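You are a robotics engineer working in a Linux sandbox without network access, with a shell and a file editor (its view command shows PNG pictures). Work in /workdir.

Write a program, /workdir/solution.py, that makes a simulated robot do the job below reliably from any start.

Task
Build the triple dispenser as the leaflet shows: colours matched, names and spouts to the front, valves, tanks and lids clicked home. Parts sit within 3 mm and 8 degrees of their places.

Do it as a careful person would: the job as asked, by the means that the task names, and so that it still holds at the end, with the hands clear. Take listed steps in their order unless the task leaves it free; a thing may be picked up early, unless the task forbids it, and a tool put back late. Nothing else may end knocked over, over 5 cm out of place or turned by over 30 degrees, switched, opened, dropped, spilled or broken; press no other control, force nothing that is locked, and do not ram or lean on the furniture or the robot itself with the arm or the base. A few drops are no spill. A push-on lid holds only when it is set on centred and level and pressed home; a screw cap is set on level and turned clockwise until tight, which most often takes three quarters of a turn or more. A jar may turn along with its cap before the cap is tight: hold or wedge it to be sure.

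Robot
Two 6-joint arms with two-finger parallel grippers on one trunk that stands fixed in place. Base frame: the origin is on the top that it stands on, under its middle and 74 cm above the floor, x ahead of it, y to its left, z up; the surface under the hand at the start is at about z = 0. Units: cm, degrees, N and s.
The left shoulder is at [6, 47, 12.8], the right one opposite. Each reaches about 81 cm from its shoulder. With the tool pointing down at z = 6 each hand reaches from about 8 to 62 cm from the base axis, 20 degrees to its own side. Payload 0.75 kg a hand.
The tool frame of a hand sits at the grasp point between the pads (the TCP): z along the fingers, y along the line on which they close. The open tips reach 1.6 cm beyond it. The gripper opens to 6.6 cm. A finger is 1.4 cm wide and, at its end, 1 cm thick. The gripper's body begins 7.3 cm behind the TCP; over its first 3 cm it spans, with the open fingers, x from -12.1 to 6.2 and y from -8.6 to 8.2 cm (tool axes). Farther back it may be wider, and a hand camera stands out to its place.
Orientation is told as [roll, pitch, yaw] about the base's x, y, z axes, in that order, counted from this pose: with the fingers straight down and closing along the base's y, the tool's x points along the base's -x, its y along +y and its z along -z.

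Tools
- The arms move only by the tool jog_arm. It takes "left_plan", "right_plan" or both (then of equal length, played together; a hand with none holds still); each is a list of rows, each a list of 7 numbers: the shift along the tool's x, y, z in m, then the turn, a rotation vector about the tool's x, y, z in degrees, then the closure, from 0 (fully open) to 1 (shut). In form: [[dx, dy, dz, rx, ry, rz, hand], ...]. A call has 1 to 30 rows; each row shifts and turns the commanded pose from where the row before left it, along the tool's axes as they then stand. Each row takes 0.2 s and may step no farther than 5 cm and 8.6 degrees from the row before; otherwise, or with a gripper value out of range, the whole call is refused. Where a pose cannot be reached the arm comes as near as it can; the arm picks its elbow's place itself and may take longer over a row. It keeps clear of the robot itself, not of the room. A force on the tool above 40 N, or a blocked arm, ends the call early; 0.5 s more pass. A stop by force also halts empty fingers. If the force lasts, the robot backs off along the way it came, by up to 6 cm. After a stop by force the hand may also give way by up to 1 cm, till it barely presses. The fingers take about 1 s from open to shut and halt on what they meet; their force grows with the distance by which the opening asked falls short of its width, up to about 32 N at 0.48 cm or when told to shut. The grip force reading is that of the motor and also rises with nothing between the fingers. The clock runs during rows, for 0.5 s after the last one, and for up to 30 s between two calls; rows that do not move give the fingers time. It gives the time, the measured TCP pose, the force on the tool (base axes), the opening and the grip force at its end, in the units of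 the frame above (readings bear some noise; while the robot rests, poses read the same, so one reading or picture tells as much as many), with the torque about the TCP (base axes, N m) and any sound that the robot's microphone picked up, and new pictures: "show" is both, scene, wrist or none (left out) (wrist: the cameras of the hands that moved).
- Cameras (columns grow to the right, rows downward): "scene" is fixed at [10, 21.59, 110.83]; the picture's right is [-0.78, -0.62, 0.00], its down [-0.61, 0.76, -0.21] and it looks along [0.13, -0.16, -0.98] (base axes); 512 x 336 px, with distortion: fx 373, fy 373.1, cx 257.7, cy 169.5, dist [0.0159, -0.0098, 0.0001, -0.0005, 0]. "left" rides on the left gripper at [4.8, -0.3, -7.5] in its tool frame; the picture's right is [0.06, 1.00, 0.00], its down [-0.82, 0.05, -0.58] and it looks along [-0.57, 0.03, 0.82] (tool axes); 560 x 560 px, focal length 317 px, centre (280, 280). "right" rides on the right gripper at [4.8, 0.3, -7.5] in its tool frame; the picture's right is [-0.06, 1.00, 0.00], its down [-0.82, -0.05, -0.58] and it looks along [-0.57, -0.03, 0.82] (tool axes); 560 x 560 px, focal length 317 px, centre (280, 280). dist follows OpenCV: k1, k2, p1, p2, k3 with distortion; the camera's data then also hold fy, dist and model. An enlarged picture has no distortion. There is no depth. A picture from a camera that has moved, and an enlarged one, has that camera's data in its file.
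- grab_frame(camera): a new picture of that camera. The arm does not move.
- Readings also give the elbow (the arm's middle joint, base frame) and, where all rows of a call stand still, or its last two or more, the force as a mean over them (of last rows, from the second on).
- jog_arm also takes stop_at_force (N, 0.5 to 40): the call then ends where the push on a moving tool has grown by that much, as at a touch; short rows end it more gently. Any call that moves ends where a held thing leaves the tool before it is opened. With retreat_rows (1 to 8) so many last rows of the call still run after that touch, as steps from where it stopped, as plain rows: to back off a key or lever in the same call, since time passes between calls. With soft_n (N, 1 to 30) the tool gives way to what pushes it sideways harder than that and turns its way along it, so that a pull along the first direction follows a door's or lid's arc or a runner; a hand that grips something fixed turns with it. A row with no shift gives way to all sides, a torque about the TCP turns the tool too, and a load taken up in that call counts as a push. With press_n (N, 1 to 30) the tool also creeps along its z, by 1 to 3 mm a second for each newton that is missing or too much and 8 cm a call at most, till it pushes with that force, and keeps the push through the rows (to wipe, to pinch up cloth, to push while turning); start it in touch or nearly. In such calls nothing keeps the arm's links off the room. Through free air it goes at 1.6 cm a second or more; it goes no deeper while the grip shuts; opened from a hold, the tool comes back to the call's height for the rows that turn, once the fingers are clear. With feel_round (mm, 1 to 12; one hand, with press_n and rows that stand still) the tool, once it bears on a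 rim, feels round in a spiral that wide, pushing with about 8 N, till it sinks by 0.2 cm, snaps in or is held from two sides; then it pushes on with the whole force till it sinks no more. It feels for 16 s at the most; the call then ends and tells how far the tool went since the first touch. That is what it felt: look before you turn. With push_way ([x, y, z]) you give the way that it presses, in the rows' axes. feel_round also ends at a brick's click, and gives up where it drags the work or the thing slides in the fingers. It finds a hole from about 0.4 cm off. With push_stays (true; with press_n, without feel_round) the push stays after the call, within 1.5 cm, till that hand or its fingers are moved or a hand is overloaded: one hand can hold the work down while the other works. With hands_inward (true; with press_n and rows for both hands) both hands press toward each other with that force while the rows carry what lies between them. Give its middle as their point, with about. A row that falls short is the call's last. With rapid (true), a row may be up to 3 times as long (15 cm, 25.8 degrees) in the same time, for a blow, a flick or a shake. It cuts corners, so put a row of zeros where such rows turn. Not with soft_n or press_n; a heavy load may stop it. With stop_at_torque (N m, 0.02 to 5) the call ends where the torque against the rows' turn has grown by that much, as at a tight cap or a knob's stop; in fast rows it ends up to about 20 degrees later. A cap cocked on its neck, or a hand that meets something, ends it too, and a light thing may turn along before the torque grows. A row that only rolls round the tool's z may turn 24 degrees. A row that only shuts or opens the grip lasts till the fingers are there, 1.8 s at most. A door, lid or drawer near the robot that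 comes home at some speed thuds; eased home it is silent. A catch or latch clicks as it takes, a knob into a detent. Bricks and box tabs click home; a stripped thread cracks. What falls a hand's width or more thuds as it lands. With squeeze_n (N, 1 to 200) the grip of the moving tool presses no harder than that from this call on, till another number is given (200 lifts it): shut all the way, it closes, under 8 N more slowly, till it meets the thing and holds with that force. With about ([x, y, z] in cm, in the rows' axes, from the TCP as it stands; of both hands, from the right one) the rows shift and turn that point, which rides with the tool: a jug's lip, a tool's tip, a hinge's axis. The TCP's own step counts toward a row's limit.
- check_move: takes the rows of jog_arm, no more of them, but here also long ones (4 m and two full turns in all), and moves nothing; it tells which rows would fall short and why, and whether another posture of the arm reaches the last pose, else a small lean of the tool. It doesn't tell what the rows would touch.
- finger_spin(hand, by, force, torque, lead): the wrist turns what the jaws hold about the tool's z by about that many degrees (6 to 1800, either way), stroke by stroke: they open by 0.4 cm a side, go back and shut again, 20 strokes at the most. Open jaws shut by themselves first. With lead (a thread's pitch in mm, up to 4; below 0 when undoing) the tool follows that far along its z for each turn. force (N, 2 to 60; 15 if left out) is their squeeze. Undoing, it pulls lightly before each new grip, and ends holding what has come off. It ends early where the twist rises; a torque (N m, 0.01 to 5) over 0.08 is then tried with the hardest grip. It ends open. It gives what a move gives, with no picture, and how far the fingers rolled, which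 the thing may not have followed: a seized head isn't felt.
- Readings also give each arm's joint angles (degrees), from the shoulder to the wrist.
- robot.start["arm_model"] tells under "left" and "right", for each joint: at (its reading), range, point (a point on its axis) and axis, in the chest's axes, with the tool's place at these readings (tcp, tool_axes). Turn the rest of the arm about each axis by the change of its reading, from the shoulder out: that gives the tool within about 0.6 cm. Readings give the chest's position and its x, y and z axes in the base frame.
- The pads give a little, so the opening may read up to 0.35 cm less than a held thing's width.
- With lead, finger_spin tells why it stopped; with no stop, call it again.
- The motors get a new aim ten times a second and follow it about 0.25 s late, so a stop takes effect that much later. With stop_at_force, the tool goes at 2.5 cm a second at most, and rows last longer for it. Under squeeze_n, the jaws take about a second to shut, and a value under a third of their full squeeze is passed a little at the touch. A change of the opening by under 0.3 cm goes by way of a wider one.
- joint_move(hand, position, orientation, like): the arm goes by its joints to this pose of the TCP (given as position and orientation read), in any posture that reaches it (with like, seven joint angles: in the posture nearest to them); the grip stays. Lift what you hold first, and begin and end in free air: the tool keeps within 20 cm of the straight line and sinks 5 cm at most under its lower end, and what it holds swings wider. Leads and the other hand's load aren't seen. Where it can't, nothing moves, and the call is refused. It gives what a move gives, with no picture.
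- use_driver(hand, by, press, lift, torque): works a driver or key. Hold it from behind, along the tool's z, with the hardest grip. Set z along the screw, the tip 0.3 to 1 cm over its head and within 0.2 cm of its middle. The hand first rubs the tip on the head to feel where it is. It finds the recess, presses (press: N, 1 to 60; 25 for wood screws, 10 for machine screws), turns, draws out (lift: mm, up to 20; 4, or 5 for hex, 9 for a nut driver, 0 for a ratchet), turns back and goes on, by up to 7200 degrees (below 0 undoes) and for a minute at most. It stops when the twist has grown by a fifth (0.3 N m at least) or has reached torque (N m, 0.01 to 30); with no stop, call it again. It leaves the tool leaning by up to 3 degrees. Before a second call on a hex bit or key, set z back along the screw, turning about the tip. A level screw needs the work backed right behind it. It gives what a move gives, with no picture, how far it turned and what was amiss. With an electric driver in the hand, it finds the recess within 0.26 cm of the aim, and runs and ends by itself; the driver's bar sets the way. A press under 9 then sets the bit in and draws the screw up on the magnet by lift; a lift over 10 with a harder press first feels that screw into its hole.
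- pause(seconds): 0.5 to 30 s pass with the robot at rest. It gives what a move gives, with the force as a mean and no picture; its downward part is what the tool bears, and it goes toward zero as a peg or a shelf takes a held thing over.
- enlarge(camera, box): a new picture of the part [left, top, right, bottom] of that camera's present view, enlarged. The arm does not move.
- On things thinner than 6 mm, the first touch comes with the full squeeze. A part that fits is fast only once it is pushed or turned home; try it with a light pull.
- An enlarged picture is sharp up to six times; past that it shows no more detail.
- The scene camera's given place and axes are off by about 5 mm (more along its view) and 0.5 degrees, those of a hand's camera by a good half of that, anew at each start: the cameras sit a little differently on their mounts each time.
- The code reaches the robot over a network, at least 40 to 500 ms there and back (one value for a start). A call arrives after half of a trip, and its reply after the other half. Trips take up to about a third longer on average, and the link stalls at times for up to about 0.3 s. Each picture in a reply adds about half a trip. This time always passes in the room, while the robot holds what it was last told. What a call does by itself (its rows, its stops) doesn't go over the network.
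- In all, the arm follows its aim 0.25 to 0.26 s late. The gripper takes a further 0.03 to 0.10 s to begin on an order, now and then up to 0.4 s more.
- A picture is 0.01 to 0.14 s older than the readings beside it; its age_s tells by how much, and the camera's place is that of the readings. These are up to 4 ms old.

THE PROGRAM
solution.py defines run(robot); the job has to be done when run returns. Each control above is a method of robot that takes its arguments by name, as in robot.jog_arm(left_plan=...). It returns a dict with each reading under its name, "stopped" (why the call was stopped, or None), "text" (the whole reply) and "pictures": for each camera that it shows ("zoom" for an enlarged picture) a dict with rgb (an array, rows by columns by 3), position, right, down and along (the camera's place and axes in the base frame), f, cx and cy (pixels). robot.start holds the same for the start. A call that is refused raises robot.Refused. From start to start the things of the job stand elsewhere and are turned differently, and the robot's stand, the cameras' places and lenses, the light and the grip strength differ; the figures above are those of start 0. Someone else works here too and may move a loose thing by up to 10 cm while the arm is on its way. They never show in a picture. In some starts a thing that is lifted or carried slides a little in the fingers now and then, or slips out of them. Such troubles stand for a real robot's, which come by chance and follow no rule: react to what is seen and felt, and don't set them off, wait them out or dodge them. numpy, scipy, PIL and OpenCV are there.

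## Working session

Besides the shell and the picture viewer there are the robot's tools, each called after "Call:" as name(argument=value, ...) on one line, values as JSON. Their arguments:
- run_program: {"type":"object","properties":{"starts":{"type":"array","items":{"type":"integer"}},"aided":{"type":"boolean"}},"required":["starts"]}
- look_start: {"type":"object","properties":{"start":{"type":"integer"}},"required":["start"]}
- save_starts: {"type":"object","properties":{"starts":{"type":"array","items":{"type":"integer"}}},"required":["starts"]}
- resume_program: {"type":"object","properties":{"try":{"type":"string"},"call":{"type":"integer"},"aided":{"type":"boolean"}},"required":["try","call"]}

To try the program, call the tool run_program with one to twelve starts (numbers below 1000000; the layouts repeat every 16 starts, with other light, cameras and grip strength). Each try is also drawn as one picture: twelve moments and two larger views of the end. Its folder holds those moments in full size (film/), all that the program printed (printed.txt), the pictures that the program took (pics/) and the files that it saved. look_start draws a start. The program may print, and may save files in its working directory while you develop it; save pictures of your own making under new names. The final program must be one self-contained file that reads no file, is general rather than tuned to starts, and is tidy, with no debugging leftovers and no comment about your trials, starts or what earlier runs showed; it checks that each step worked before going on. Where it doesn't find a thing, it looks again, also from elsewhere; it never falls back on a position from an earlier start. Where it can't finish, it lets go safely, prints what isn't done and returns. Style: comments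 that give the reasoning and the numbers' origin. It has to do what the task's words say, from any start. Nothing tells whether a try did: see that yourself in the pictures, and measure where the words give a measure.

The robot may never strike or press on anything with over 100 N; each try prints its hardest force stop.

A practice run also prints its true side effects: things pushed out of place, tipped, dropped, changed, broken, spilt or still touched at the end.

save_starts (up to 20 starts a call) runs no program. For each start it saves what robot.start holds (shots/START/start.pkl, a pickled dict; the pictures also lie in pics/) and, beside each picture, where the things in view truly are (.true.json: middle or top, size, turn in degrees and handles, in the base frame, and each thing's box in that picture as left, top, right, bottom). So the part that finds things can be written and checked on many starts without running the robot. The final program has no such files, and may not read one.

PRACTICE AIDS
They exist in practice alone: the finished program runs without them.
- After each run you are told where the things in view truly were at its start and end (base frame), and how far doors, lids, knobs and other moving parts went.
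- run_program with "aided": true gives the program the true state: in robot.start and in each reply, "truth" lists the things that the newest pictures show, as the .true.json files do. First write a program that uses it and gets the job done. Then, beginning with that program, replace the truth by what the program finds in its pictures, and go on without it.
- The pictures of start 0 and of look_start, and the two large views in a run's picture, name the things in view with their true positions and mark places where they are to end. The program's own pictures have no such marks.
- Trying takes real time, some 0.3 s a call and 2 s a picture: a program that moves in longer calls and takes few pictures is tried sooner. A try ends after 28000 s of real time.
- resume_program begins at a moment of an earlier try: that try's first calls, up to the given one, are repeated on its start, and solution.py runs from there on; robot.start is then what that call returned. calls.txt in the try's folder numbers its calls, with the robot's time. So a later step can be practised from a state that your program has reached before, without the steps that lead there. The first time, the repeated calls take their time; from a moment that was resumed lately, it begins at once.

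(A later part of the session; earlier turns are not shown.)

```bash
cd /workdir; cat src/10_geom.py src/20_models.py src/30_vision.py
```

```text
import collections
import functools
import itertools
import re

import cv2
import numpy as np
from scipy.optimize import lsq_linear
from scipy.spatial import ConvexHull
from scipy.spatial.transform import Rotation

# ---------------------------------------------------------------------------
# Geometry. Lengths are in cm, angles in degrees, poses are 4 x 4 matrices.
# A twist is a small change of pose: three shifts and a rotation vector.
# ---------------------------------------------------------------------------

norm = np.linalg.norm


def rot(vector):
    return cv2.Rodrigues(np.radians(np.asarray(vector, float)))[0]


def rotvec(pose):
    return Rotation.from_matrix(pose[:3, :3]).as_rotvec(degrees=True)


def frame(position=(0, 0, 0), rotation=np.eye(3)):
    pose = np.eye(4)
    pose[:3, :3], pose[:3, 3] = rotation, position
    return pose


def shift(x=0.0, y=0.0, z=0.0):
    return frame((x, y, z))


def turn(x=0.0, y=0.0, z=0.0):
    return frame(rotation=rot((x, y, z)))


def inv(pose):
    return frame(-pose[:3, :3].T @ pose[:3, 3], pose[:3, :3].T)


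def apply(pose, points):
    return np.asarray(points, float) @ pose[:3, :3].T + pose[:3, 3]


def twist(x):
    return frame(x[:3], rot(x[3:]))


def untwist(pose):
    return np.r_[pose[:3, 3], rotvec(pose)]


def adjoint(pose):
    """Carries a twist given in the axes of `pose` into the axes of its parent."""
    R, p = pose[:3, :3], pose[:3, 3]
    return np.block([[R, np.radians(np.cross(p, R.T).T)], [np.zeros((3, 3)), R]])


def spread(*sigmas):
    return np.diag(np.square(sigmas, dtype=float))


def heading(pose):
    return np.degrees(np.arctan2(pose[1, 0], pose[0, 0]))


def angle_between(a, b):
    return np.degrees(np.arctan2(norm(np.cross(a, b)), np.dot(a, b)))


def swing(a, b):
    """The smallest rotation that takes the direction a to the direction b."""
    axis = np.cross(a, b)
    return rot(axis / (norm(axis) + 1e-12) * angle_between(a, b))


# ---------------------------------------------------------------------------
# Shapes. Every thing is a list of convex solids, so that its outline in a
# picture is the hull of the projected corners.
# ---------------------------------------------------------------------------

class Solid:
    """A convex solid. `colour` names what sets its outline off from the
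    background (None: it only hides other things). A `hole` is an opening in a
    face of that colour."""

    def __init__(self, corners, colour=None, hole=False):
        self.corners, self.colour, self.hole = np.asarray(corners, float), colour, hole
        self.planes = np.unique(np.round(ConvexHull(self.corners).equations, 5), axis=0)


def box(xs, ys, zs, radius=0.0):
    """The corners of a box between these bounds, its edges rounded by `radius`."""
    bounds = np.array([xs, ys, zs], float)
    middle, half = bounds.mean(1), np.ptp(bounds, axis=1) / 2
    signs = np.array(list(itertools.product((-1, 1), repeat=3)))
    ways = np.r_[np.eye(3), (1 - np.eye(3)) / 2 ** 0.5] if radius else np.zeros((1, 3))
    return np.concatenate([middle + signs * (half - radius + radius * way) for way in ways])


def lathe(*rings, n=40):
    """The corners of a round body with these (radius, height) rings."""
    a = np.arange(n) * 2 * np.pi / n
    return np.concatenate([np.c_[r * np.cos(a), r * np.sin(a), np.full(n, z)] for r, z in rings])


def both(half):
    return -half, half


# The dispenser's own axes start on the table under the middle valve socket,
# with x to its back and y to its left. Its sizes come from close pictures.
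COLOURS = ("blue", "green", "orange")
PITCH = 8.5        # from column to column
FLOOR = 0.6        # height of the floor of a name plate's slot
DECK = 2.8         # height of the floor of a valve's socket
SLOT_X = -9.2      # the row of slots lies this far before the sockets
SLOT_RIM, SOCKET_RIM = 0.8, 0.6      # the rims' heights


def socket(x, y, z, inner, height, colour):
    """A rim round an opening of these half sizes: 0.3 thick, with a chamfer of 0.12 inside."""
    a, b = inner
    section = (0, 0), (0, height - 0.12), (0.12, height), (0.3, height), (0.3, 0)
    bars = [[(s * (a + out), end, up) for out, up in section for end in both(b + 0.3)] for s in (-1, 1)]
    bars += [[(end, s * (b + out), up) for out, up in section for end in both(a + 0.3)] for s in (-1, 1)]
    return [Solid(np.add(bar, (x, y, z)), colour) for bar in bars]


def base_solids(columns):
    solids = [Solid(box(both(2.9), both(12.5), (0, DECK - 0.02))), Solid(box((-10.8, 2.9), both(12.5), (0, FLOOR - 0.02)))]
    for colour, y in columns.items():
        solids += socket(0, y, DECK, (2.35, 2.35), SOCKET_RIM, colour)
        solids += socket(SLOT_X, y, FLOOR, (0.75, 2.75), SLOT_RIM, colour)
    return solids


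# A part's axes start in the middle of its underside, its front towards -x.
@functools.cache
def part_solids(kind, colour):
    if kind == "plate":
        return [Solid(box(both(0.7), both(2.7), (0, 2.4), 0.15), colour)]
    if kind == "valve":
        return [Solid(box(both(2.3), both(2.3), (0, 3.6), 0.2), colour),
                Solid(lathe((0.7, 3.6), (0.7, 5.08), (0.58, 5.2), n=20), "white"),
                Solid(box((-2.9, -2.3), both(1.5), (2.0, 3.3))),
                Solid(box((-4.9, -2.3), both(0.35), (0.5, 1.9)))]
    if kind == "seal":
        return [Solid(lathe((1.3, 0), (1.3, 0.9)), "black")]
    if kind == "tank":
        return [Solid(lathe((2.4, 0), (2.4, 8.0)), colour)]
    if kind == "strainer":
        return [Solid(lathe((2.35, 2.89), (2.24, 3.0)), "white"),
                Solid(lathe((1.89, 3.0), (1.89, 3.01)), "white", hole=True),
                Solid(lathe((2.34, 1.8), (2.34, 2.87))),
                Solid(lathe((1.85, 0), (2.1, 0.8), (2.1, 1.8)))]
    return [Solid(lathe((2.7, 0), (2.7, 2.25), (2.55, 2.4)), colour)]


def finger_solids(opening, margin=0.0):
    """Both fingers in the tool's axes, each a wedge with a bulge at its root.
    A section is (half width, inner face, outer face, z); the wedge's last
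    3 cm are exact enough to tell where a hand camera sits."""
    wedge = [(0.515, 0.12, 0.315, 2.06), (1.34, 0.25, 1.5, -1.5)]
    shank = [(1.34, 0.25, 1.5, -1.5), (2.2, 0.35, 2.5, -4.3), (2.1, 0.6, 2.9, -7.0)]
    bulge = [(2.1, 0.3, 2.1, -3.0), (3.0, 0.4, 2.7, -3.9), (3.1, 0.4, 3.0, -4.7), (2.6, 0.5, 3.0, -5.6)]
    solids = []
    for sections, colour in ((wedge, "black"), (shank, None), (bulge, None)):
        corners = np.array([(s * (x + margin), opening / 2 + y, z + margin)
                            for x, inner, outer, z in sections
                            for y in (inner - margin, outer + margin) for s in (-1, 1)])
        solids += [Solid(corners * (1, side, 1), colour) for side in (-1, 1)]
    return solids


def leaflet_solids():
    """An A3 sheet folded like a tent, with its axes in the middle of its lower edge."""
    return [Solid([(x, y, z) for x, z in ((0, 0), (15.2, 26.3), (16, 0)) for y in both(21)])]


def robot_solids():
    """The camera pole and the arms' feet."""
    solids = [Solid(lathe((6, 0), (6, 4), (3.5, 8), (3.5, 50), n=12))]
    for y in both(47):
        solids += [Solid(lathe(*rings, n=12) + (6, y, 0)) for rings in (((11.5, 0), (11.5, 1.5)), ((8, 0), (7, 18)))]
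    return solids


class Thing:
    """A part or a piece of the surroundings, and where it is."""

    def __init__(self, kind, colour, pose, solids=None):
        self.kind, self.colour, self.pose = kind, colour, pose
        self.solids = solids or part_solids(kind, colour)
        self.corners = np.concatenate([solid.corners for solid in self.solids])
        self.front_known = kind not in ("plate", "valve")
        self.evidence = 0.0                       # how surely it was seen
        self.failures = collections.Counter()     # of each (hand, tilt) that it was taken with
        self.relays = 0
        self.column, self.clicked = None, False   # where it is fitted, and whether it was heard to click

    def __str__(self):
        return f"{self.colour} {self.kind}" if self.colour in COLOURS else self.kind

    def middle(self):
        corners = self.solids[0].corners
        return apply(self.pose, (corners.min(0) + corners.max(0)) / 2)

    def shift_to(self, pose):
        """Takes on a better pose, upright and with its front the way that it was known."""
        step = {"plate": 180, "valve": 90}.get(self.kind)
        change = (heading(pose) - heading(self.pose) + step / 2) % step - step / 2 if step else 0
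        self.pose = shift(*pose[:3, 3]) @ turn(z=heading(self.pose) + change)


# ---------------------------------------------------------------------------
# Vision. A thing's pose is found by moving its model until the model's
# outline lies on the edges of the right colour in the picture.
# ---------------------------------------------------------------------------

def table_colour(pixels):
    """The commonest tint among the lighter pixels: that of the bare table."""
    pixels = pixels[pixels.sum(1) > 180] + 1.0
    tint = np.log(pixels[:, [0, 2]] / pixels[:, [1]])
    middle = np.median(tint, 0)
    for radius in (0.15, 0.08, 0.05, 0.05):
        distance = norm(tint - middle, axis=1)
        near = distance <= max(radius, distance.min())
        middle = np.median(tint[near], 0)
    return np.median(pixels[near], 0)


def likeness(pixels, colour):
    """How much pixels (divided by the table's colour) look like this colour:
    about 0 for the table and 1 for a solid part. Black and white are told by
    ratios of brightness, so that a shadow does not weaken their edges."""
    red, green, blue = np.moveaxis(pixels, -1, 0)
    mean = (red + green + blue) / 3
    if colour == "black":
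        return -np.log(mean + 0.06) / 1.2
    if colour == "white":
        return np.log(np.minimum(np.minimum(red, green), blue) + 0.15) / 0.45
    warm = (red - blue) * 0.707 / (mean + 0.08)
    leafy = (2 * green - red - blue) * 0.408 / (mean + 0.08)
    if colour == "orange":
        return np.clip(warm / 0.6, -0.05, 1.3)
    if colour == "green":
        return np.clip(leafy / 0.42, -0.05, 1.3)
    return np.clip((-warm - 0.1 - np.maximum(leafy, 0)) / 0.62, -0.05, 1.3)


class View:
    """One picture. Its methods take points and poses in the camera's axes."""

    def __init__(self, picture, white):
        self.image = (picture["rgb"] / white).astype(np.float32)
        self.size = np.array(self.image.shape[1::-1])
        self.f = picture["f"]
        self.centre = np.array([picture["cx"], picture["cy"]]) - 0.5

    def pixels(self, points):
        return self.centre + self.f * points[..., :2] / np.maximum(points[..., 2:], 0.3)

    def rays(self, pixels):
        return np.concatenate([(pixels - self.centre) / self.f, np.ones(pixels.shape[:-1] + (1,))], -1)

    def inside(self, pixels, border=4):
        return ((pixels > border) & (pixels < self.size - 1 - border)).all(-1)

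    def sample(self, pixels):
        flat = pixels.reshape(len(pixels), -1, 2).astype(np.float32)
        values = cv2.remap(self.image, flat[..., 0], flat[..., 1], cv2.INTER_LINEAR,
                           borderMode=cv2.BORDER_REPLICATE)
        return values.reshape(pixels.shape[:-1] + (3,))

    def cast(self, scene, pixels):
        """Which of the scene's (solid, pose) each pixel shows (-1: none), and at what depth."""
        rays, depth, which = self.rays(pixels), np.full(len(pixels), np.inf), np.full(len(pixels), -1)
        for index, (solid, pose) in enumerate(scene):
            corners = apply(pose, solid.corners)
            if corners[:, 2].max() < 0.3:
                continue
            hull = self.pixels(corners)
            near = np.flatnonzero(((pixels > hull.min(0)) & (pixels < hull.max(0))).all(1))
            if len(near):
                normals = solid.planes[:, :3] @ pose[:3, :3].T
                slope = rays[near] @ normals.T + 1e-12
                reach = (normals @ pose[:3, 3] - solid.planes[:, 3]) / slope
                enter = np.where(slope < 0, reach, 0).max(1)
                leave = np.where(slope > 0, reach, np.inf).min(1)
                hit = (enter < leave) & (enter < depth[near])
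                depth[near[hit]], which[near[hit]] = enter[hit], index
        return which, depth

    def mask(self, scene, grow=0):
        mask = np.zeros(self.image.shape[:2], np.uint8)
        for solid, pose in scene:
            corners = apply(pose, solid.corners)
            if corners[:, 2].min() > 0.3:
                hull = cv2.convexHull(np.round(self.pixels(corners) * 8).astype(np.int32))
                cv2.fillConvexPoly(mask, hull, 1, shift=3)
        return (cv2.dilate(mask, np.ones((2 * grow + 1,) * 2, np.uint8)) if grow else mask) > 0

    def align(self, solids, pose, others, reach):
        """Slides a model up to `reach` pixels to where its colours stand out
        most from what surrounds it. Gives the new pose and that contrast."""
        drawn = self.mask([(solid, pose) for solid in solids if solid.colour])
        if not drawn.any():
            return pose, 0.0
        x, y, width, height = cv2.boundingRect(drawn.astype(np.uint8))
        room = reach + 6
        window = np.s_[max(y - room, 0):y + height + room, max(x - room, 0):x + width + room]
        free, total = ~self.mask(others)[window], 0.0
        for colour in {solid.colour for solid in solids} - {None}:
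            shape = self.mask([(solid, pose) for solid in solids if solid.colour == colour and not solid.hole])
            shape = (shape & ~self.mask([(solid, pose) for solid in solids if solid.hole]))[window].astype(np.float32)
            pattern = shape - cv2.GaussianBlur(shape, (0, 0), 3)
            like = likeness(self.image[window], colour).clip(0, 1.3)
            detail = cv2.copyMakeBorder((like - cv2.GaussianBlur(like, (0, 0), 8)) * free, *[reach] * 4, cv2.BORDER_CONSTANT)
            total = total + cv2.matchTemplate(detail, pattern, cv2.TM_CCORR) / (np.abs(pattern).sum() + 30)
        _, contrast, _, place = cv2.minMaxLoc(total)
        middle = np.array([x + width / 2, y + height / 2])
        return frame(rotation=swing(self.rays(middle), self.rays(middle + place - reach))) @ pose, contrast

    def outline(self, solid, pose, step):
        """Points every `step` pixels round a solid's outline: in its own axes,
        in the picture, and the outward directions there."""
        corners = apply(pose, solid.corners)
        if corners[:, 2].min() < 1:
            return np.zeros((0, 3)), np.zeros((0, 2)), np.zeros((0, 2))
        flat = self.pixels(corners)
        a = cv2.convexHull(flat.astype(np.float32), returnPoints=False)[:, 0]
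        b = np.roll(a, -1)
        sides = flat[b] - flat[a]
        lengths = norm(sides, axis=1) + 1e-9
        ends = np.r_[0, np.cumsum(lengths)]
        along = np.arange(step / 2, ends[-1], step)
        k = np.searchsorted(ends, along) - 1
        a, b, share = a[k], b[k], ((along - ends[k]) / lengths[k])[:, None]
        pixels = flat[a] + share * sides[k]
        normals = sides[k, ::-1] * (1, -1) / lengths[k, None]
        normals *= np.sign(((pixels - flat.mean(0)) * normals).sum(1))[:, None]
        share = share * corners[a, 2:] / (share * corners[a, 2:] + (1 - share) * corners[b, 2:])
        return solid.corners[a] * (1 - share) + solid.corners[b] * share, pixels, normals

    def edges(self, pixels, normals, colour, reach):
        """Looks up to `reach` pixels along each normal for the step out of this
        colour. Gives the edge's offset and its strength."""
        steps = np.arange(-reach - 4, reach + 4.1, 0.5)
        sideways = np.array([-1.5, 0, 1.5])[:, None] * (normals[:, ::-1] * (1, -1))[:, None, None]
        line = self.sample(pixels[:, None, None] + steps[:, None, None] * normals[:, None, None] + sideways).mean(2)
        # A face seen at a glancing angle mirrors the room and keeps only a quarter
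        # of its colour. Levelling off the scale makes its outer edge the strongest.
        like = likeness(line, colour)
        total = np.cumsum(0.55 * np.tanh(like / 0.3) if colour in COLOURS else like, 1)
        k, rows = np.arange(8, len(steps) - 8), np.arange(len(pixels))
        strength = (total[:, k - 1] - total[:, k - 6] - total[:, k + 5] + total[:, k]) / 5
        best = np.argmax(np.minimum(strength, 0.4 + 0.3 * strength) * (1 - 0.5 * (steps[k] / reach) ** 2), 1)
        # The share of each pixel that has the inner colour places the edge to a fraction of a pixel.
        around = line[rows[:, None], k[best, None] + np.arange(-7, 8)]
        inner, outer = around[:, 1:4].mean(1), around[:, -4:-1].mean(1)
        contrast = inner - outer
        share = np.einsum("nkc,nc->nk", around[:, 3:-3] - outer[:, None], contrast)
        share = np.clip(share / ((contrast ** 2).sum(1, keepdims=True) + 1e-9), 0, 1)
        return steps[k[best]] + (share.sum(1) - 4.5) / 2, strength[rows, best]


class Fit:
    """A model fitted to a view.

    `pose` and `cov` say where the solids are expected in the camera's axes and
    how surely (as a twist in the solids' own axes); `others` are the (solid,
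    pose) that may hide them. Afterwards `pose` and `cov` include what the
    picture shows, `seen` counts the outline points that ought to be visible
    and `support` is the share of them that lie on an edge."""

    # Neighbouring edge points share their errors, so each counts as worse than it is.
    EDGE_SIGMA = 1.3
    WEAKEST_EDGE = 0.14

    def __init__(self, view, solids, pose, cov, others=(), reaches=(14, 8, 4, 3), step=5):
        self.view, self.solids, self.others, self.step = view, solids, list(others), step
        prior, change = np.linalg.inv(cov), np.zeros(6)
        self.pose, self.information = pose, np.zeros((6, 6))
        # An enlarged picture also enlarges what the model has wrong.
        scale = float(np.clip(view.f / 450, 1, 2))
        sigma = self.EDGE_SIGMA * scale
        for reach in np.round(np.multiply(reaches, scale)):
            points, targets, normals = self.measure(reach)
            for width in (reach, 0.6 * reach, 0.35 * reach, 0.35 * reach):
                error, slopes = self.errors(points, targets, normals)
                weights = 1 / (1 + (error / width) ** 2) ** 2 / max(sigma, 0.35 * reach) ** 2
                self.information = slopes.T @ (slopes * weights[:, None])
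                change -= np.linalg.solve(self.information + prior, slopes.T @ (weights * error) + prior @ change)
                self.pose = pose @ twist(change)
        self.on_edge = np.abs(self.errors(points, targets, normals)[0]) < sigma
        self.targets = targets
        self.cov = np.linalg.inv(self.information + prior)
        self.change = change
        self.surprise = float(np.sqrt(change @ prior @ change))
        self.hits = int(self.on_edge.sum())
        self.support = self.hits / max(self.seen, 1)

    def measure(self, reach):
        view = self.view
        drawn = [(k, s) for k, s in enumerate(self.solids) if s.colour]
        outlines = [view.outline(solid, self.pose, self.step) for _, solid in drawn]
        owner = np.concatenate([np.full(len(o[0]), k) for (k, _), o in zip(drawn, outlines)]).astype(int)
        points, pixels, normals = (np.concatenate(column) for column in zip(*outlines))
        scene = [(solid, self.pose) for solid in self.solids] + self.others
        colours = np.array([solid.colour or "" for solid, _ in scene] + [""])
        colour, hole = colours[owner], np.array([s.hole for s in self.solids])[owner]
        # A point counts if nothing lies before it, and its own colour does not go on beyond it.
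        own = len(self.solids)
        within = view.cast(scene, pixels - 0.7 * normals)[0]
        beyond, behind = view.cast(scene, pixels + 3 * normals)
        depth = apply(self.pose, points)[:, 2]
        open_beyond = (colours[beyond] != colour) & ((beyond < own) | (behind > depth - 0.6))
        visible = (within < own) & (colours[within] == colour) & (hole | open_beyond) & view.inside(pixels)
        self.seen = int(visible.sum())
        normals = np.where(hole[:, None], -normals, normals)
        found, offsets = np.zeros(len(points), bool), np.zeros(len(points))
        for name in set(colour[visible]):
            k = np.flatnonzero(visible & (colour == name))
            offsets[k], strength = view.edges(pixels[k], normals[k], name, reach)
            found[k] = strength > self.WEAKEST_EDGE
        # An edge that borders on something nearer is that thing's edge.
        targets = pixels + offsets[:, None] * normals
        found[found] = view.cast(self.others, (targets + 2 * normals)[found])[1] > depth[found] - 0.6
        return points[found], targets[found], normals[found]

    def errors(self, points, targets, normals):
        """The points' distances from their edges, and how these change with a twist."""
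        seen = apply(self.pose, points)
        depth = np.maximum(seen[:, 2:], 0.3)
        slope = np.c_[normals, -(normals * seen[:, :2]).sum(1, keepdims=True) / depth] * self.view.f / depth
        slope = slope @ self.pose[:3, :3]
        error = ((self.view.pixels(seen) - targets) * normals).sum(1)
        return error, np.c_[slope, np.radians(np.cross(points, slope))]
```

```bash
cd /workdir; cat src/50_eye.py src/70_scene.py
```

```text
# ---------------------------------------------------------------------------
# The hand cameras, tied to the calibration.
# ---------------------------------------------------------------------------

# What no model of a fixed thing gets right: shifts and turns of its fit.
MODEL_ERROR = spread(0.025, 0.025, 0.04, 0.15, 0.15, 0.08)


class Eye:
    """The camera on an arm's hand, with its latest picture."""

    def __init__(self, arm):
        self.arm, self.calibration = arm, arm.calibration
        picture = arm.robot.start["pictures"][arm.side]
        # The fingers fill the sides of a picture from row 205 down; the table shows above them.
        self.white = table_colour(picture["rgb"][:200].reshape(-1, 3))
        self.view = View(picture, self.white)
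        self.find_mount()

    def look(self):
        picture = self.arm.robot.grab_frame(camera=self.arm.side)["pictures"][self.arm.side]
        self.arm.is_read_at(picture_pose(picture) @ inv(self.arm.nominal_mount))
        self.view = View(picture, self.white)
        return self.view

    def zoom(self, point, radius):
        """An enlarged view of a ball round a point."""
        seen = apply(inv(self.arm.camera()), point)
        half = np.clip(self.view.f * radius / max(seen[2], 1), self.view.size[0] / 12, self.view.size[0] / 2 - 1)
        middle = np.clip(self.view.pixels(seen), half, self.view.size - half)
        box = [int(round(value)) for value in (*(middle - half), *(middle + half))]
        picture = self.arm.robot.enlarge(camera=self.arm.side, box=box)["pictures"]["zoom"]
        self.arm.is_read_at(picture_pose(picture) @ inv(self.arm.nominal_mount))
        return View(picture, self.white)

    def find_mount(self):
        """The fingers' outline tells how the camera really sits on the hand."""
        rows = Calibration.MOUNT[self.arm.side]

        def expect():
            slopes = np.zeros((6, 40))
            slopes[:, rows] = -adjoint(self.arm.mount())
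            return inv(self.arm.mount()), slopes

        pose, slopes = expect()
        fit = Fit(self.view, finger_solids(self.arm.opening), pose, slopes @ self.calibration.cov @ slopes.T,
                  reaches=(30, 22, 12, 6, 3, 3), step=3)
        if fit.support > 0.8:
            self.calibration.update(expect, fit, spread(0.02, 0.02, 0.03, 0.05, 0.05, 0.05))

    def fingers(self, margin=0.12):
        return [(solid, inv(self.arm.mount())) for solid in finger_solids(self.arm.opening, margin)]

    def scene(self, things):
        """These things as (solid, pose) in the camera's axes."""
        to_camera = inv(self.arm.camera())
        return [(solid, to_camera @ thing.pose) for thing in things for solid in thing.solids]

    def carried(self, part):
        """The same for a part in this hand, whose pose is in the tool's axes."""
        return [(solid, inv(self.arm.mount()) @ part.pose) for solid in part.solids] if part else []

    def expectation(self, pose, on_base):
        """A function that predicts where the camera sees a pose, given in the
        dispenser's axes or the robot's, and how that depends on the calibration."""
        side = self.arm.side

        def expect():
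            slopes = np.zeros((6, 40))
            world = self.calibration.base() @ pose if on_base else pose
            if on_base:
                slopes[:, Calibration.BASE] = adjoint(inv(world) @ frame(self.calibration.state[:3]))[:, [0, 1, 2, 5]]
            joints = -adjoint(inv(world) @ self.arm.pose()) @ jacobian(self.arm.true_joints(), side)
            slopes[:, Calibration.OFFSETS[side]] = slopes[:, Calibration.PLAY[side]] = joints
            slopes[:, Calibration.MOUNT[side]] = -adjoint(inv(world) @ self.arm.camera())
            return inv(self.arm.camera()) @ world, slopes

        return expect

    def fit(self, solids, expect, own, others, view=None):
        """Fits solids near where they are expected, searching as far as that is in doubt."""
        view = view or self.view
        pose, slopes = expect()
        cov = 2 * slopes @ self.calibration.cov @ slopes.T + own
        corners = np.concatenate([solid.corners for solid in solids if solid.colour])
        seen = apply(pose, corners)
        corners = corners[view.inside(view.pixels(seen), -40) & (seen[:, 2] > 1)]
        changes = np.linalg.cholesky(cov).T
        moved = np.array([(view.pixels(apply(pose @ twist(change), corners)) - view.pixels(apply(pose, corners))).ravel()
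                          for change in changes])
        reach = int(np.clip(2.5 * norm(moved) / max(len(corners), 1) ** 0.5, 5, 60))

        def fit_from(start):
            return Fit(view, solids, start, cov, others, reaches=(min(reach, 14), min(reach, 8), 5, 3, 3))

        fit = fit_from(view.align(solids, pose, others, reach)[0] if reach > 9 else pose)
        if fit.support < 0.7 and reach > 40 and fit.seen > 100:
            # So far off, a large thing is not only shifted but warped. It is sought
            # again from a grid of starts along the two ways that are most in doubt.
            ways = np.linalg.svd(moved, full_matrices=False)[0].T[:2] @ changes
            starts = [view.align(solids, pose @ twist(steps @ ways), others, 24)
                      for steps in itertools.product(np.arange(-1.8, 1.9, 0.6), repeat=2)]
            starts.sort(key=lambda start: -start[1])
            fit = max([fit] + [fit_from(start) for start, _ in starts[:4]], key=lambda fit: fit.hits)
        return fit

    def find_dispenser(self):
        """Searches the picture, redrawn as from above, for the three coloured
        pairs of rims. Gives a score (near 3 for a clear view), pose and colour order."""
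        per_cm, best = 2.5, (0.0, None, None)
        steps = np.arange(-34, 34, 1 / per_cm)
        across = np.abs(np.arange(-10, 11)) / per_cm
        for yaw in range(-24, 25, 4):
            ahead = shift(34, 0, 0) @ turn(z=yaw)
            columns = dict.fromkeys(COLOURS, 0.0)
            for x, z, (a, b) in ((0, DECK + SOCKET_RIM, (2.5, 2.5)), (SLOT_X, FLOOR + SLOT_RIM, (0.9, 2.9))):
                grid = np.stack(np.meshgrid(steps + x, steps, [z], indexing="ij"), -1)[:, :, 0]
                pixels = self.view.pixels(apply(inv(self.arm.camera()) @ ahead, grid))
                above = self.view.sample(pixels)
                off_rim = np.maximum(across[:, None] - a, across - b)
                near, far = np.exp(-(off_rim / 0.4) ** 2), np.exp(-off_rim ** 2)
                for colour in COLOURS:
                    like = likeness(above, colour).clip(0, 1) * self.view.inside(pixels)
                    rim = cv2.filter2D(like, -1, near / near.sum() - far / far.sum())
                    columns[colour] = columns[colour] + np.sqrt(cv2.dilate(rim, None).clip(0))
            for order in itertools.permutations(COLOURS):
                total = sum(np.roll(columns[colour], round(k * PITCH * per_cm), 1) for colour, k in zip(order, (-1, 0, 1)))
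                _, score, _, (j, i) = cv2.minMaxLoc(cv2.GaussianBlur(total, (0, 0), 1))
                if score > best[0]:
                    best = score, ahead @ shift(steps[i], steps[j]), order
        return best

    def leaflet_scores(self, poses):
        """For each pose, how much whiter the picture is inside the sheet's edges than outside."""
        across, up = np.linspace(-20, 20, 24), np.linspace(1, 20, 8)
        white = likeness(cv2.GaussianBlur(self.view.image, (0, 0), 1), "white").clip(0, 1.2)
        white[self.view.mask(self.fingers(0.4))] = np.nan
        sides = []
        for inset in (0.6, -0.6):
            edge = [(inset, y, 0) for y in across] + [(x, y, 0) for x in up for y in both(21 - inset)]
            edge = np.c_[apply(turn(y=-60), edge), np.ones(len(edge))]
            pixels = self.view.pixels((edge @ (inv(self.arm.camera()) @ poses).transpose(0, 2, 1))[..., :3])
            columns, rows = np.moveaxis(np.round(pixels).astype(int).clip(0, self.view.size - 1), -1, 0)
            sides.append(np.where(self.view.inside(pixels), white[rows, columns], np.nan))
        return np.nansum((sides[0] - sides[1]).clip(-0.4, 0.4), 1)

    def spot(self, known):
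        """The loose parts in the picture. `known` things are looked past."""
        view, camera = self.view, self.arm.camera()
        others = self.scene(known) + self.fingers()
        rays = view.rays(np.stack(np.meshgrid(*map(np.arange, view.size)), -1)) @ camera[:3, :3].T
        ground = camera[:3, 3] + rays * (camera[2, 3] - 2) / np.maximum(-rays[..., 2:], 0.01)
        # Past 60 degrees from the vertical, things hide each other and their places are too unsure.
        free = (-rays[..., 2] > 0.5 * norm(rays, axis=2)) & (np.abs(ground[..., :2] - (38, 0)) < (36, 70)).all(2)
        free &= ~view.mask(others, grow=2)
        smooth, found = cv2.GaussianBlur(view.image, (0, 0), 1), []
        for colour in (*COLOURS, "black", "white"):
            like = likeness(smooth, colour)
            if colour == "white":
                like = like - cv2.morphologyEx(like, cv2.MORPH_OPEN, np.ones((25, 25), np.uint8))
            patches = (like > (0.55 if colour == "black" else 0.25)) & free
            for contour in cv2.findContours(patches.astype(np.uint8), cv2.RETR_EXTERNAL, cv2.CHAIN_APPROX_NONE)[0]:
                contour = contour if colour in COLOURS else cv2.convexHull(contour)
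                if cv2.contourArea(contour) > 50:
                    blob = (cv2.drawContours(np.zeros(free.shape, np.uint8), [contour], 0, 1, -1) > 0) & free
                    match = blob.sum() > 50 and self.identify(blob, colour, float(np.median(like[blob])), free, others)
                    if match:
                        found.append(match)
                        free &= ~view.mask(self.scene([match]))
        return found

    def identify(self, blob, colour, depth_of_colour, free, others):
        """Tries each kind of part on a patch of colour. Gives the part that fits best, if any does."""
        view, camera, best = self.view, self.arm.camera(), (0, None)
        # The table shows through a tank, which leaves it little more than half the colour.
        kinds = ["tank"] * (depth_of_colour < 0.9) + ["plate", "valve", "lid"] * (depth_of_colour > 0.6)
        kinds = {"white": ["strainer"], "black": ["seal"]}.get(colour, kinds)
        target = np.argwhere(blob).mean(0)[::-1]

        def on_table(pixel, height):
            ray = camera[:3, :3] @ view.rays(pixel)
            return (camera[:3, 3] - ray * (camera[2, 3] - height) / ray[2]) * (1, 1, 0)

        for kind in kinds:
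            trials = []
            for yaw in range(0, {"plate": 180, "valve": 90}.get(kind, 1), 15):
                part = Thing(kind, colour, turn(z=yaw))
                height = part.middle()[2]
                part.pose[:3, 3] = on_table(target, height)
                for _ in range(3):
                    shape = view.mask(self.scene([part])[:1]) & free
                    moments = cv2.moments(shape.astype(np.uint8))
                    middle = np.array([moments["m10"], moments["m01"]]) / moments["m00"] if shape.any() else target
                    part.pose[:3, 3] += on_table(target, height) - on_table(middle, height)
                trials.append(((shape & blob).sum() / (shape | blob).sum(), part))
            overlap, part = max(trials, key=lambda trial: trial[0])
            if overlap > 0.5:
                fit = self.fit(part.solids, self.expectation(part.pose, False), spread(0.4, 0.4, 0.05, 0.3, 0.3, 8), others)
                part.pose, part.evidence = camera @ fit.pose, fit.hits * fit.support * overlap ** 2
                score = overlap + fit.support
                if fit.support > 0.6 and fit.hits > 6 and score > best[0]:
                    best = score, part
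        return best[1]

    def read_front(self, part, others):
        """Looks closely for a plate's name or a valve's spout. If the picture
        tells, turns the part's pose so that they face its front and returns True."""
        if part.kind == "plate" and abs(self.facing(part)) < 0.33:
            return False
        view = self.zoom(part.middle(), 6)
        others = self.scene(others) + self.fingers()
        fit = self.fit(part.solids, self.expectation(part.pose, False), spread(0.15, 0.15, 0.05, 0.3, 0.3, 3), others, view)
        if fit.support < 0.6:
            return False

        def visible(points, pose):
            """The pixels of those of the points that nothing hides."""
            seen = apply(pose, points)
            pixels = view.pixels(seen)
            depth = view.cast([(solid, pose) for solid in part.solids[:2]] + others, pixels)[1]
            return pixels[view.inside(pixels) & (depth > seen[:, 2] - 0.1)]

        if part.kind == "plate":
            away = 0 if self.facing(part) > 0 else 180
            grid = [(-0.7, y, z) for y in np.linspace(-1.6, 1.6, 50) for z in np.linspace(1.1, 1.9, 12)]
            pixels = visible(grid, fit.pose @ turn(z=away))
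            if len(pixels) < len(grid) / 2:
                return False
            # White letters lift the colour's weakest channel well above that of the bare face.
            weakest = view.sample(pixels[:, None]).min(2)
            lettered = (weakest > 1.5 * np.percentile(weakest, 20) + 0.03).mean()
            if 0.03 < lettered < 0.1:
                return False
            yaw = away if lettered >= 0.1 else away + 180
        else:
            # Polished metal mirrors light and dark in streaks, where the table is even.
            light = np.log(cv2.GaussianBlur(view.image.mean(2), (0, 0), 1.5) + 0.1)
            streaks = np.hypot(*np.gradient(light)) * view.f / fit.pose[2, 3]
            grid = [(x, y, 1.5) for x in np.linspace(-4.6, -3, 16) for y in np.linspace(-0.4, 0.4, 7)]
            shares = []
            for yaw in range(0, 360, 90):
                columns, rows = visible(grid, fit.pose @ turn(z=yaw)).astype(int).T
                shares.append((streaks[rows, columns] > 1.0).mean() if len(rows) > 25 else np.nan)
            shares = np.array(shares)
            if (shares > 0.35).sum() != 1 or (shares > 0.2).sum() != 1:
                return False
            yaw = 90 * np.nanargmax(shares)
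        part.pose, part.front_known = part.pose @ turn(z=yaw), True
        return True

    def facing(self, part):
        """The cosine between a part's front and the way to the camera."""
        way = self.arm.camera()[:3, 3] - part.middle()
        return -part.pose[:3, 0] @ way / norm(way)


# ---------------------------------------------------------------------------
# The workbench: what is where, and moving and looking among it.
# ---------------------------------------------------------------------------

STEPS = ("plate", "valve", "seal", "tank", "strainer", "lid")    # the leaflet's steps 2 to 7
PLAIN = {"seal": "black", "strainer": "white"}                   # these fit any column
MIRROR = {"left": 1, "right": -1}


def tool_at(x, y, z, yaw=0.0, tilt=0.0):
    return shift(x, y, z) @ turn(z=yaw) @ turn(y=tilt) @ DOWN


class Bench:
    def __init__(self, robot):
        self.calibration = Calibration()
        self.sounds = []        # each "snap" of a catch that takes and "pop" of one that lets go
        self.arms = {side: Arm(robot, side, self.calibration, self.sounds) for side in SHOULDERS}
        self.eyes = {side: Eye(arm) for side, arm in self.arms.items()}
        self.surroundings = [Thing("robot", None, np.eye(4), robot_solids())]
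        self.columns = {}       # colour -> y in the dispenser's axes
        self.fitted = []        # parts on the dispenser, in its axes
        self.sightings = []     # all that ever looked like a part on the table
        self.loose = []         # those of them that are believed, the surest first
        self.held = None        # the part in a hand, in the tool's axes
        self.parked = set()
        self.guarded = {}

    def dispenser(self, parts, base=True):
        """The base with these fitted parts, as a list of one thing or none."""
        solids = base_solids(self.columns) if base and self.columns else []
        solids += [Solid(apply(part.pose, s.corners), s.colour, s.hole) for part in parts for s in part.solids]
        return [Thing("dispenser", None, self.calibration.base(), solids)] if solids else []

    def fixed(self):
        return self.surroundings + self.dispenser(self.fitted)

    def things(self, but=None):
        return self.fixed() + [part for part in self.loose if part is not but]

    def room(self, but=None, more=()):
        return Room(self.things(but) + list(more), self.guard)

    def guard(self, side, pose):
        """Close to an arm's foot the robot is asked whether the hand may go there,
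        and best with 0.7 cm to spare, since the aim runs ahead of the hand."""
        towards = (SHOULDERS[side] - pose[:3, 3]) * (1, 1, 0)
        points = apply(pose, hand_points(6.6))
        if norm(points[points[:, 2] < 12, :2] - SHOULDERS[side][:2], axis=1).min(initial=np.inf) > 14:
            return 0.0
        key = side, np.round(pose, 1).tobytes()
        if key not in self.guarded:
            self.guarded[key] = next((cost for spare, cost in ((0.7, 0.0), (0, 3.0))
                                      if self.arms[side].may_go(shift(*spare * towards / norm(towards)) @ pose)), np.inf)
        return self.guarded[key]

    def travel(self, side, goal):
        """Brings a hand to a pose by a clear way, with the other hand out of it."""
        for other in set(SHOULDERS) - {side} - self.parked:
            self.park(other)
        self.parked.discard(side)
        self.cross(side, goal)

    def park(self, side):
        self.cross(side, tool_at(27, 47 * MIRROR[side], 23))
        self.parked.add(side)

    def cross(self, side, goal):
        arm = self.arms[side]
        points = hand_points(round(arm.opening, 1))
        if self.held:
            points = np.r_[points, apply(self.held.pose, self.held.corners[::3])]
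        path = find_path(self.room(), side, arm.pose(), goal, points)
        if path is None:
            raise Trouble("there is no clear way")
        arm.follow([q - self.calibration.offsets(side) for q in path])

    def look_at(self, point, distance, sides, yaws=range(0, 360, 30), tilts=(0, -15, -30), dislike=lambda camera: 0.0):
        """Takes a picture with a point in the part of it that the fingers leave
        free, from the nearest vantage that suits. Gives the eye, or None."""
        room, best = self.room(), (np.inf, None, None)
        for side, yaw, tilt in itertools.product(sides, yaws, tilts):
            arm = self.arms[side]
            ray = self.eyes[side].view.rays(np.array([280.0, 115.0]))
            pose = tool_at(0, 0, 0, yaw, tilt)
            pose[:3, 3] = point - apply(pose @ arm.mount(), ray / norm(ray) * distance)
            q = inverse(pose, side)
            cost = posture_cost(q) + dislike(pose @ arm.mount())
            if cost < best[0]:
                cost += np.abs(q - arm.q).max() / 150 + (side in self.parked)
                gap, lowest = room.clearance(q, side, hand_points(6.6))
                if cost < best[0] and gap > 2 and lowest > 4:
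                    best = cost, side, pose
        _, side, pose = best
        if side:
            self.travel(side, pose)
            self.eyes[side].look()
        return self.eyes.get(side)

    def calibrate(self, eye, least=80, view=None):
        """Fits the dispenser in the eye's picture, and so learns where the hand
        truly is. Parts that have play in their places only hide other things."""
        fast = [part for part in self.fitted if SEATS[part.kind].clicks]
        slack = self.dispenser([part for part in self.fitted if part not in fast], base=False)
        others = eye.scene(self.loose + slack) + eye.fingers() + eye.carried(self.held)
        expect = eye.expectation(np.eye(4), True)
        fit = eye.fit(self.dispenser(fast)[0].solids, expect, MODEL_ERROR, others, view)
        good = fit.support > 0.55 and fit.hits >= least
        if good:
            self.calibration.update(expect, fit, MODEL_ERROR)
        return good

    def find_dispenser(self):
        for side, x, y in (("left", 26, 11), ("left", 32, 2), ("left", 32, 24), ("right", 28, -12), ("left", 20, 18)):
            self.travel(side, tool_at(x, y, 26))
            eye = self.eyes[side]
            eye.look()
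            score, pose, order = eye.find_dispenser()
            if score > 1.7:
                self.calibration.state[Calibration.BASE] = *pose[:3, 3], heading(pose)
                self.columns = dict(zip(order, (PITCH, 0.0, -PITCH)))
                if self.calibrate(eye, 200):
                    return eye
                self.columns = {}
        raise Trouble("the dispenser's base is not to be seen")

    def find_leaflet(self, eye):
        """It stands behind the dispenser and is about as tall as the hands are high."""
        poses = self.calibration.base() @ np.array([
            shift(x, y) @ turn(z=yaw) for yaw in range(-12, 13, 2) for x in np.arange(8, 32, 0.5) for y in range(-16, 17)])
        scores = eye.leaflet_scores(poses)
        middle = apply(self.calibration.base(), (20, 0, 0))
        for distance in (40, 46):
            eye = self.look_at(middle, distance, [eye.arm.side], yaws=(-30, 0, 30), tilts=(-30, -40),
                               dislike=lambda camera: abs(camera[1, 3] - middle[1]) / 5) or eye
            scores += eye.leaflet_scores(poses)
            if scores.max() > 12:
                self.surroundings.append(Thing("leaflet", None, poses[scores.argmax()], leaflet_solids()))
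                return

    def calibrate_arm(self, side):
        """Three views with the wrist turned differently tell the joints' offsets apart."""
        middle, good = apply(self.calibration.base(), (-4, 0, 2)), 0
        for yaw, distance in ((20, 28), (80, 24), (-40, 23), (50, 30), (-10, 26), (110, 28)):
            yaws = [-MIRROR[side] * (yaw + change) for change in (0, 15, 30)]
            eye = good < 3 and self.look_at(middle, distance, [side], yaws)
            good += bool(eye and self.calibrate(eye))
        if not good:
            raise Trouble(f"the {side} camera does not make out the base")

    def survey(self, side):
        """Looks over one side of the table in overlapping strips."""
        eye, middle = self.eyes[side], self.calibration.state[1] + 11 * MIRROR[side]
        outer = 40 * MIRROR[side]
        for x, y, z, tilt in ((18, middle, 28, 0), (29, middle, 28, 0), (36, middle, 25, -16),
                              (42, outer, 27, -12), (32, outer, 30, 0), (20, outer * 0.85, 30, 0)):
            options = (tool_at(x, y + MIRROR[side] * more, z, 0, tilt) for more in range(0, 30, 3))
            pose = next((pose for pose in options if posture_cost(inverse(pose, side)) < 1.6), None)
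            if pose is not None:
                self.travel(side, pose)
                eye.look()
                self.notice(eye)

    def notice(self, eye):
        """Adds the parts in the eye's picture to the sightings."""
        for seen in eye.spot(self.fixed()):
            part = next((part for part in self.sightings
                         if str(part) == str(seen) and norm(part.middle() - seen.middle()) < 2), None)
            if part is None:
                self.sightings.append(seen)
                part = seen
            else:
                if seen.evidence > min(part.evidence, 25):
                    part.shift_to(seen.pose)
                part.evidence = max(part.evidence, seen.evidence + 0.3 * min(part.evidence, seen.evidence))
            if not part.front_known and seen.evidence > 15:
                eye.read_front(part, self.things(but=part))
        self.believe()

    def believe(self):
        """Keeps the surest sighting in each place. Stray patches of colour reach an
        evidence of about 14, so faint ones count only for parts that are still missing."""
        self.loose = []
        for part in sorted(self.sightings, key=lambda part: -part.evidence):
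            wanted = (3 if part.kind in PLAIN else 1) - sum(str(other) == str(part) for other in self.fitted)
            missing = wanted > sum(str(other) == str(part) for other in self.loose)
            apart = all(norm((part.middle() - other.middle())[:2]) > 2.5 for other in self.loose)
            if apart and (missing or (wanted and part.evidence > 20)):
                self.loose.append(part)

    def forget(self, part):
        """Drops a part from the table, with all else that was seen in its place."""
        self.sightings = [other for other in self.sightings
                          if other is not part and (other in self.loose or norm((other.middle() - part.middle())[:2]) > 2.5)]
        self.believe()
```

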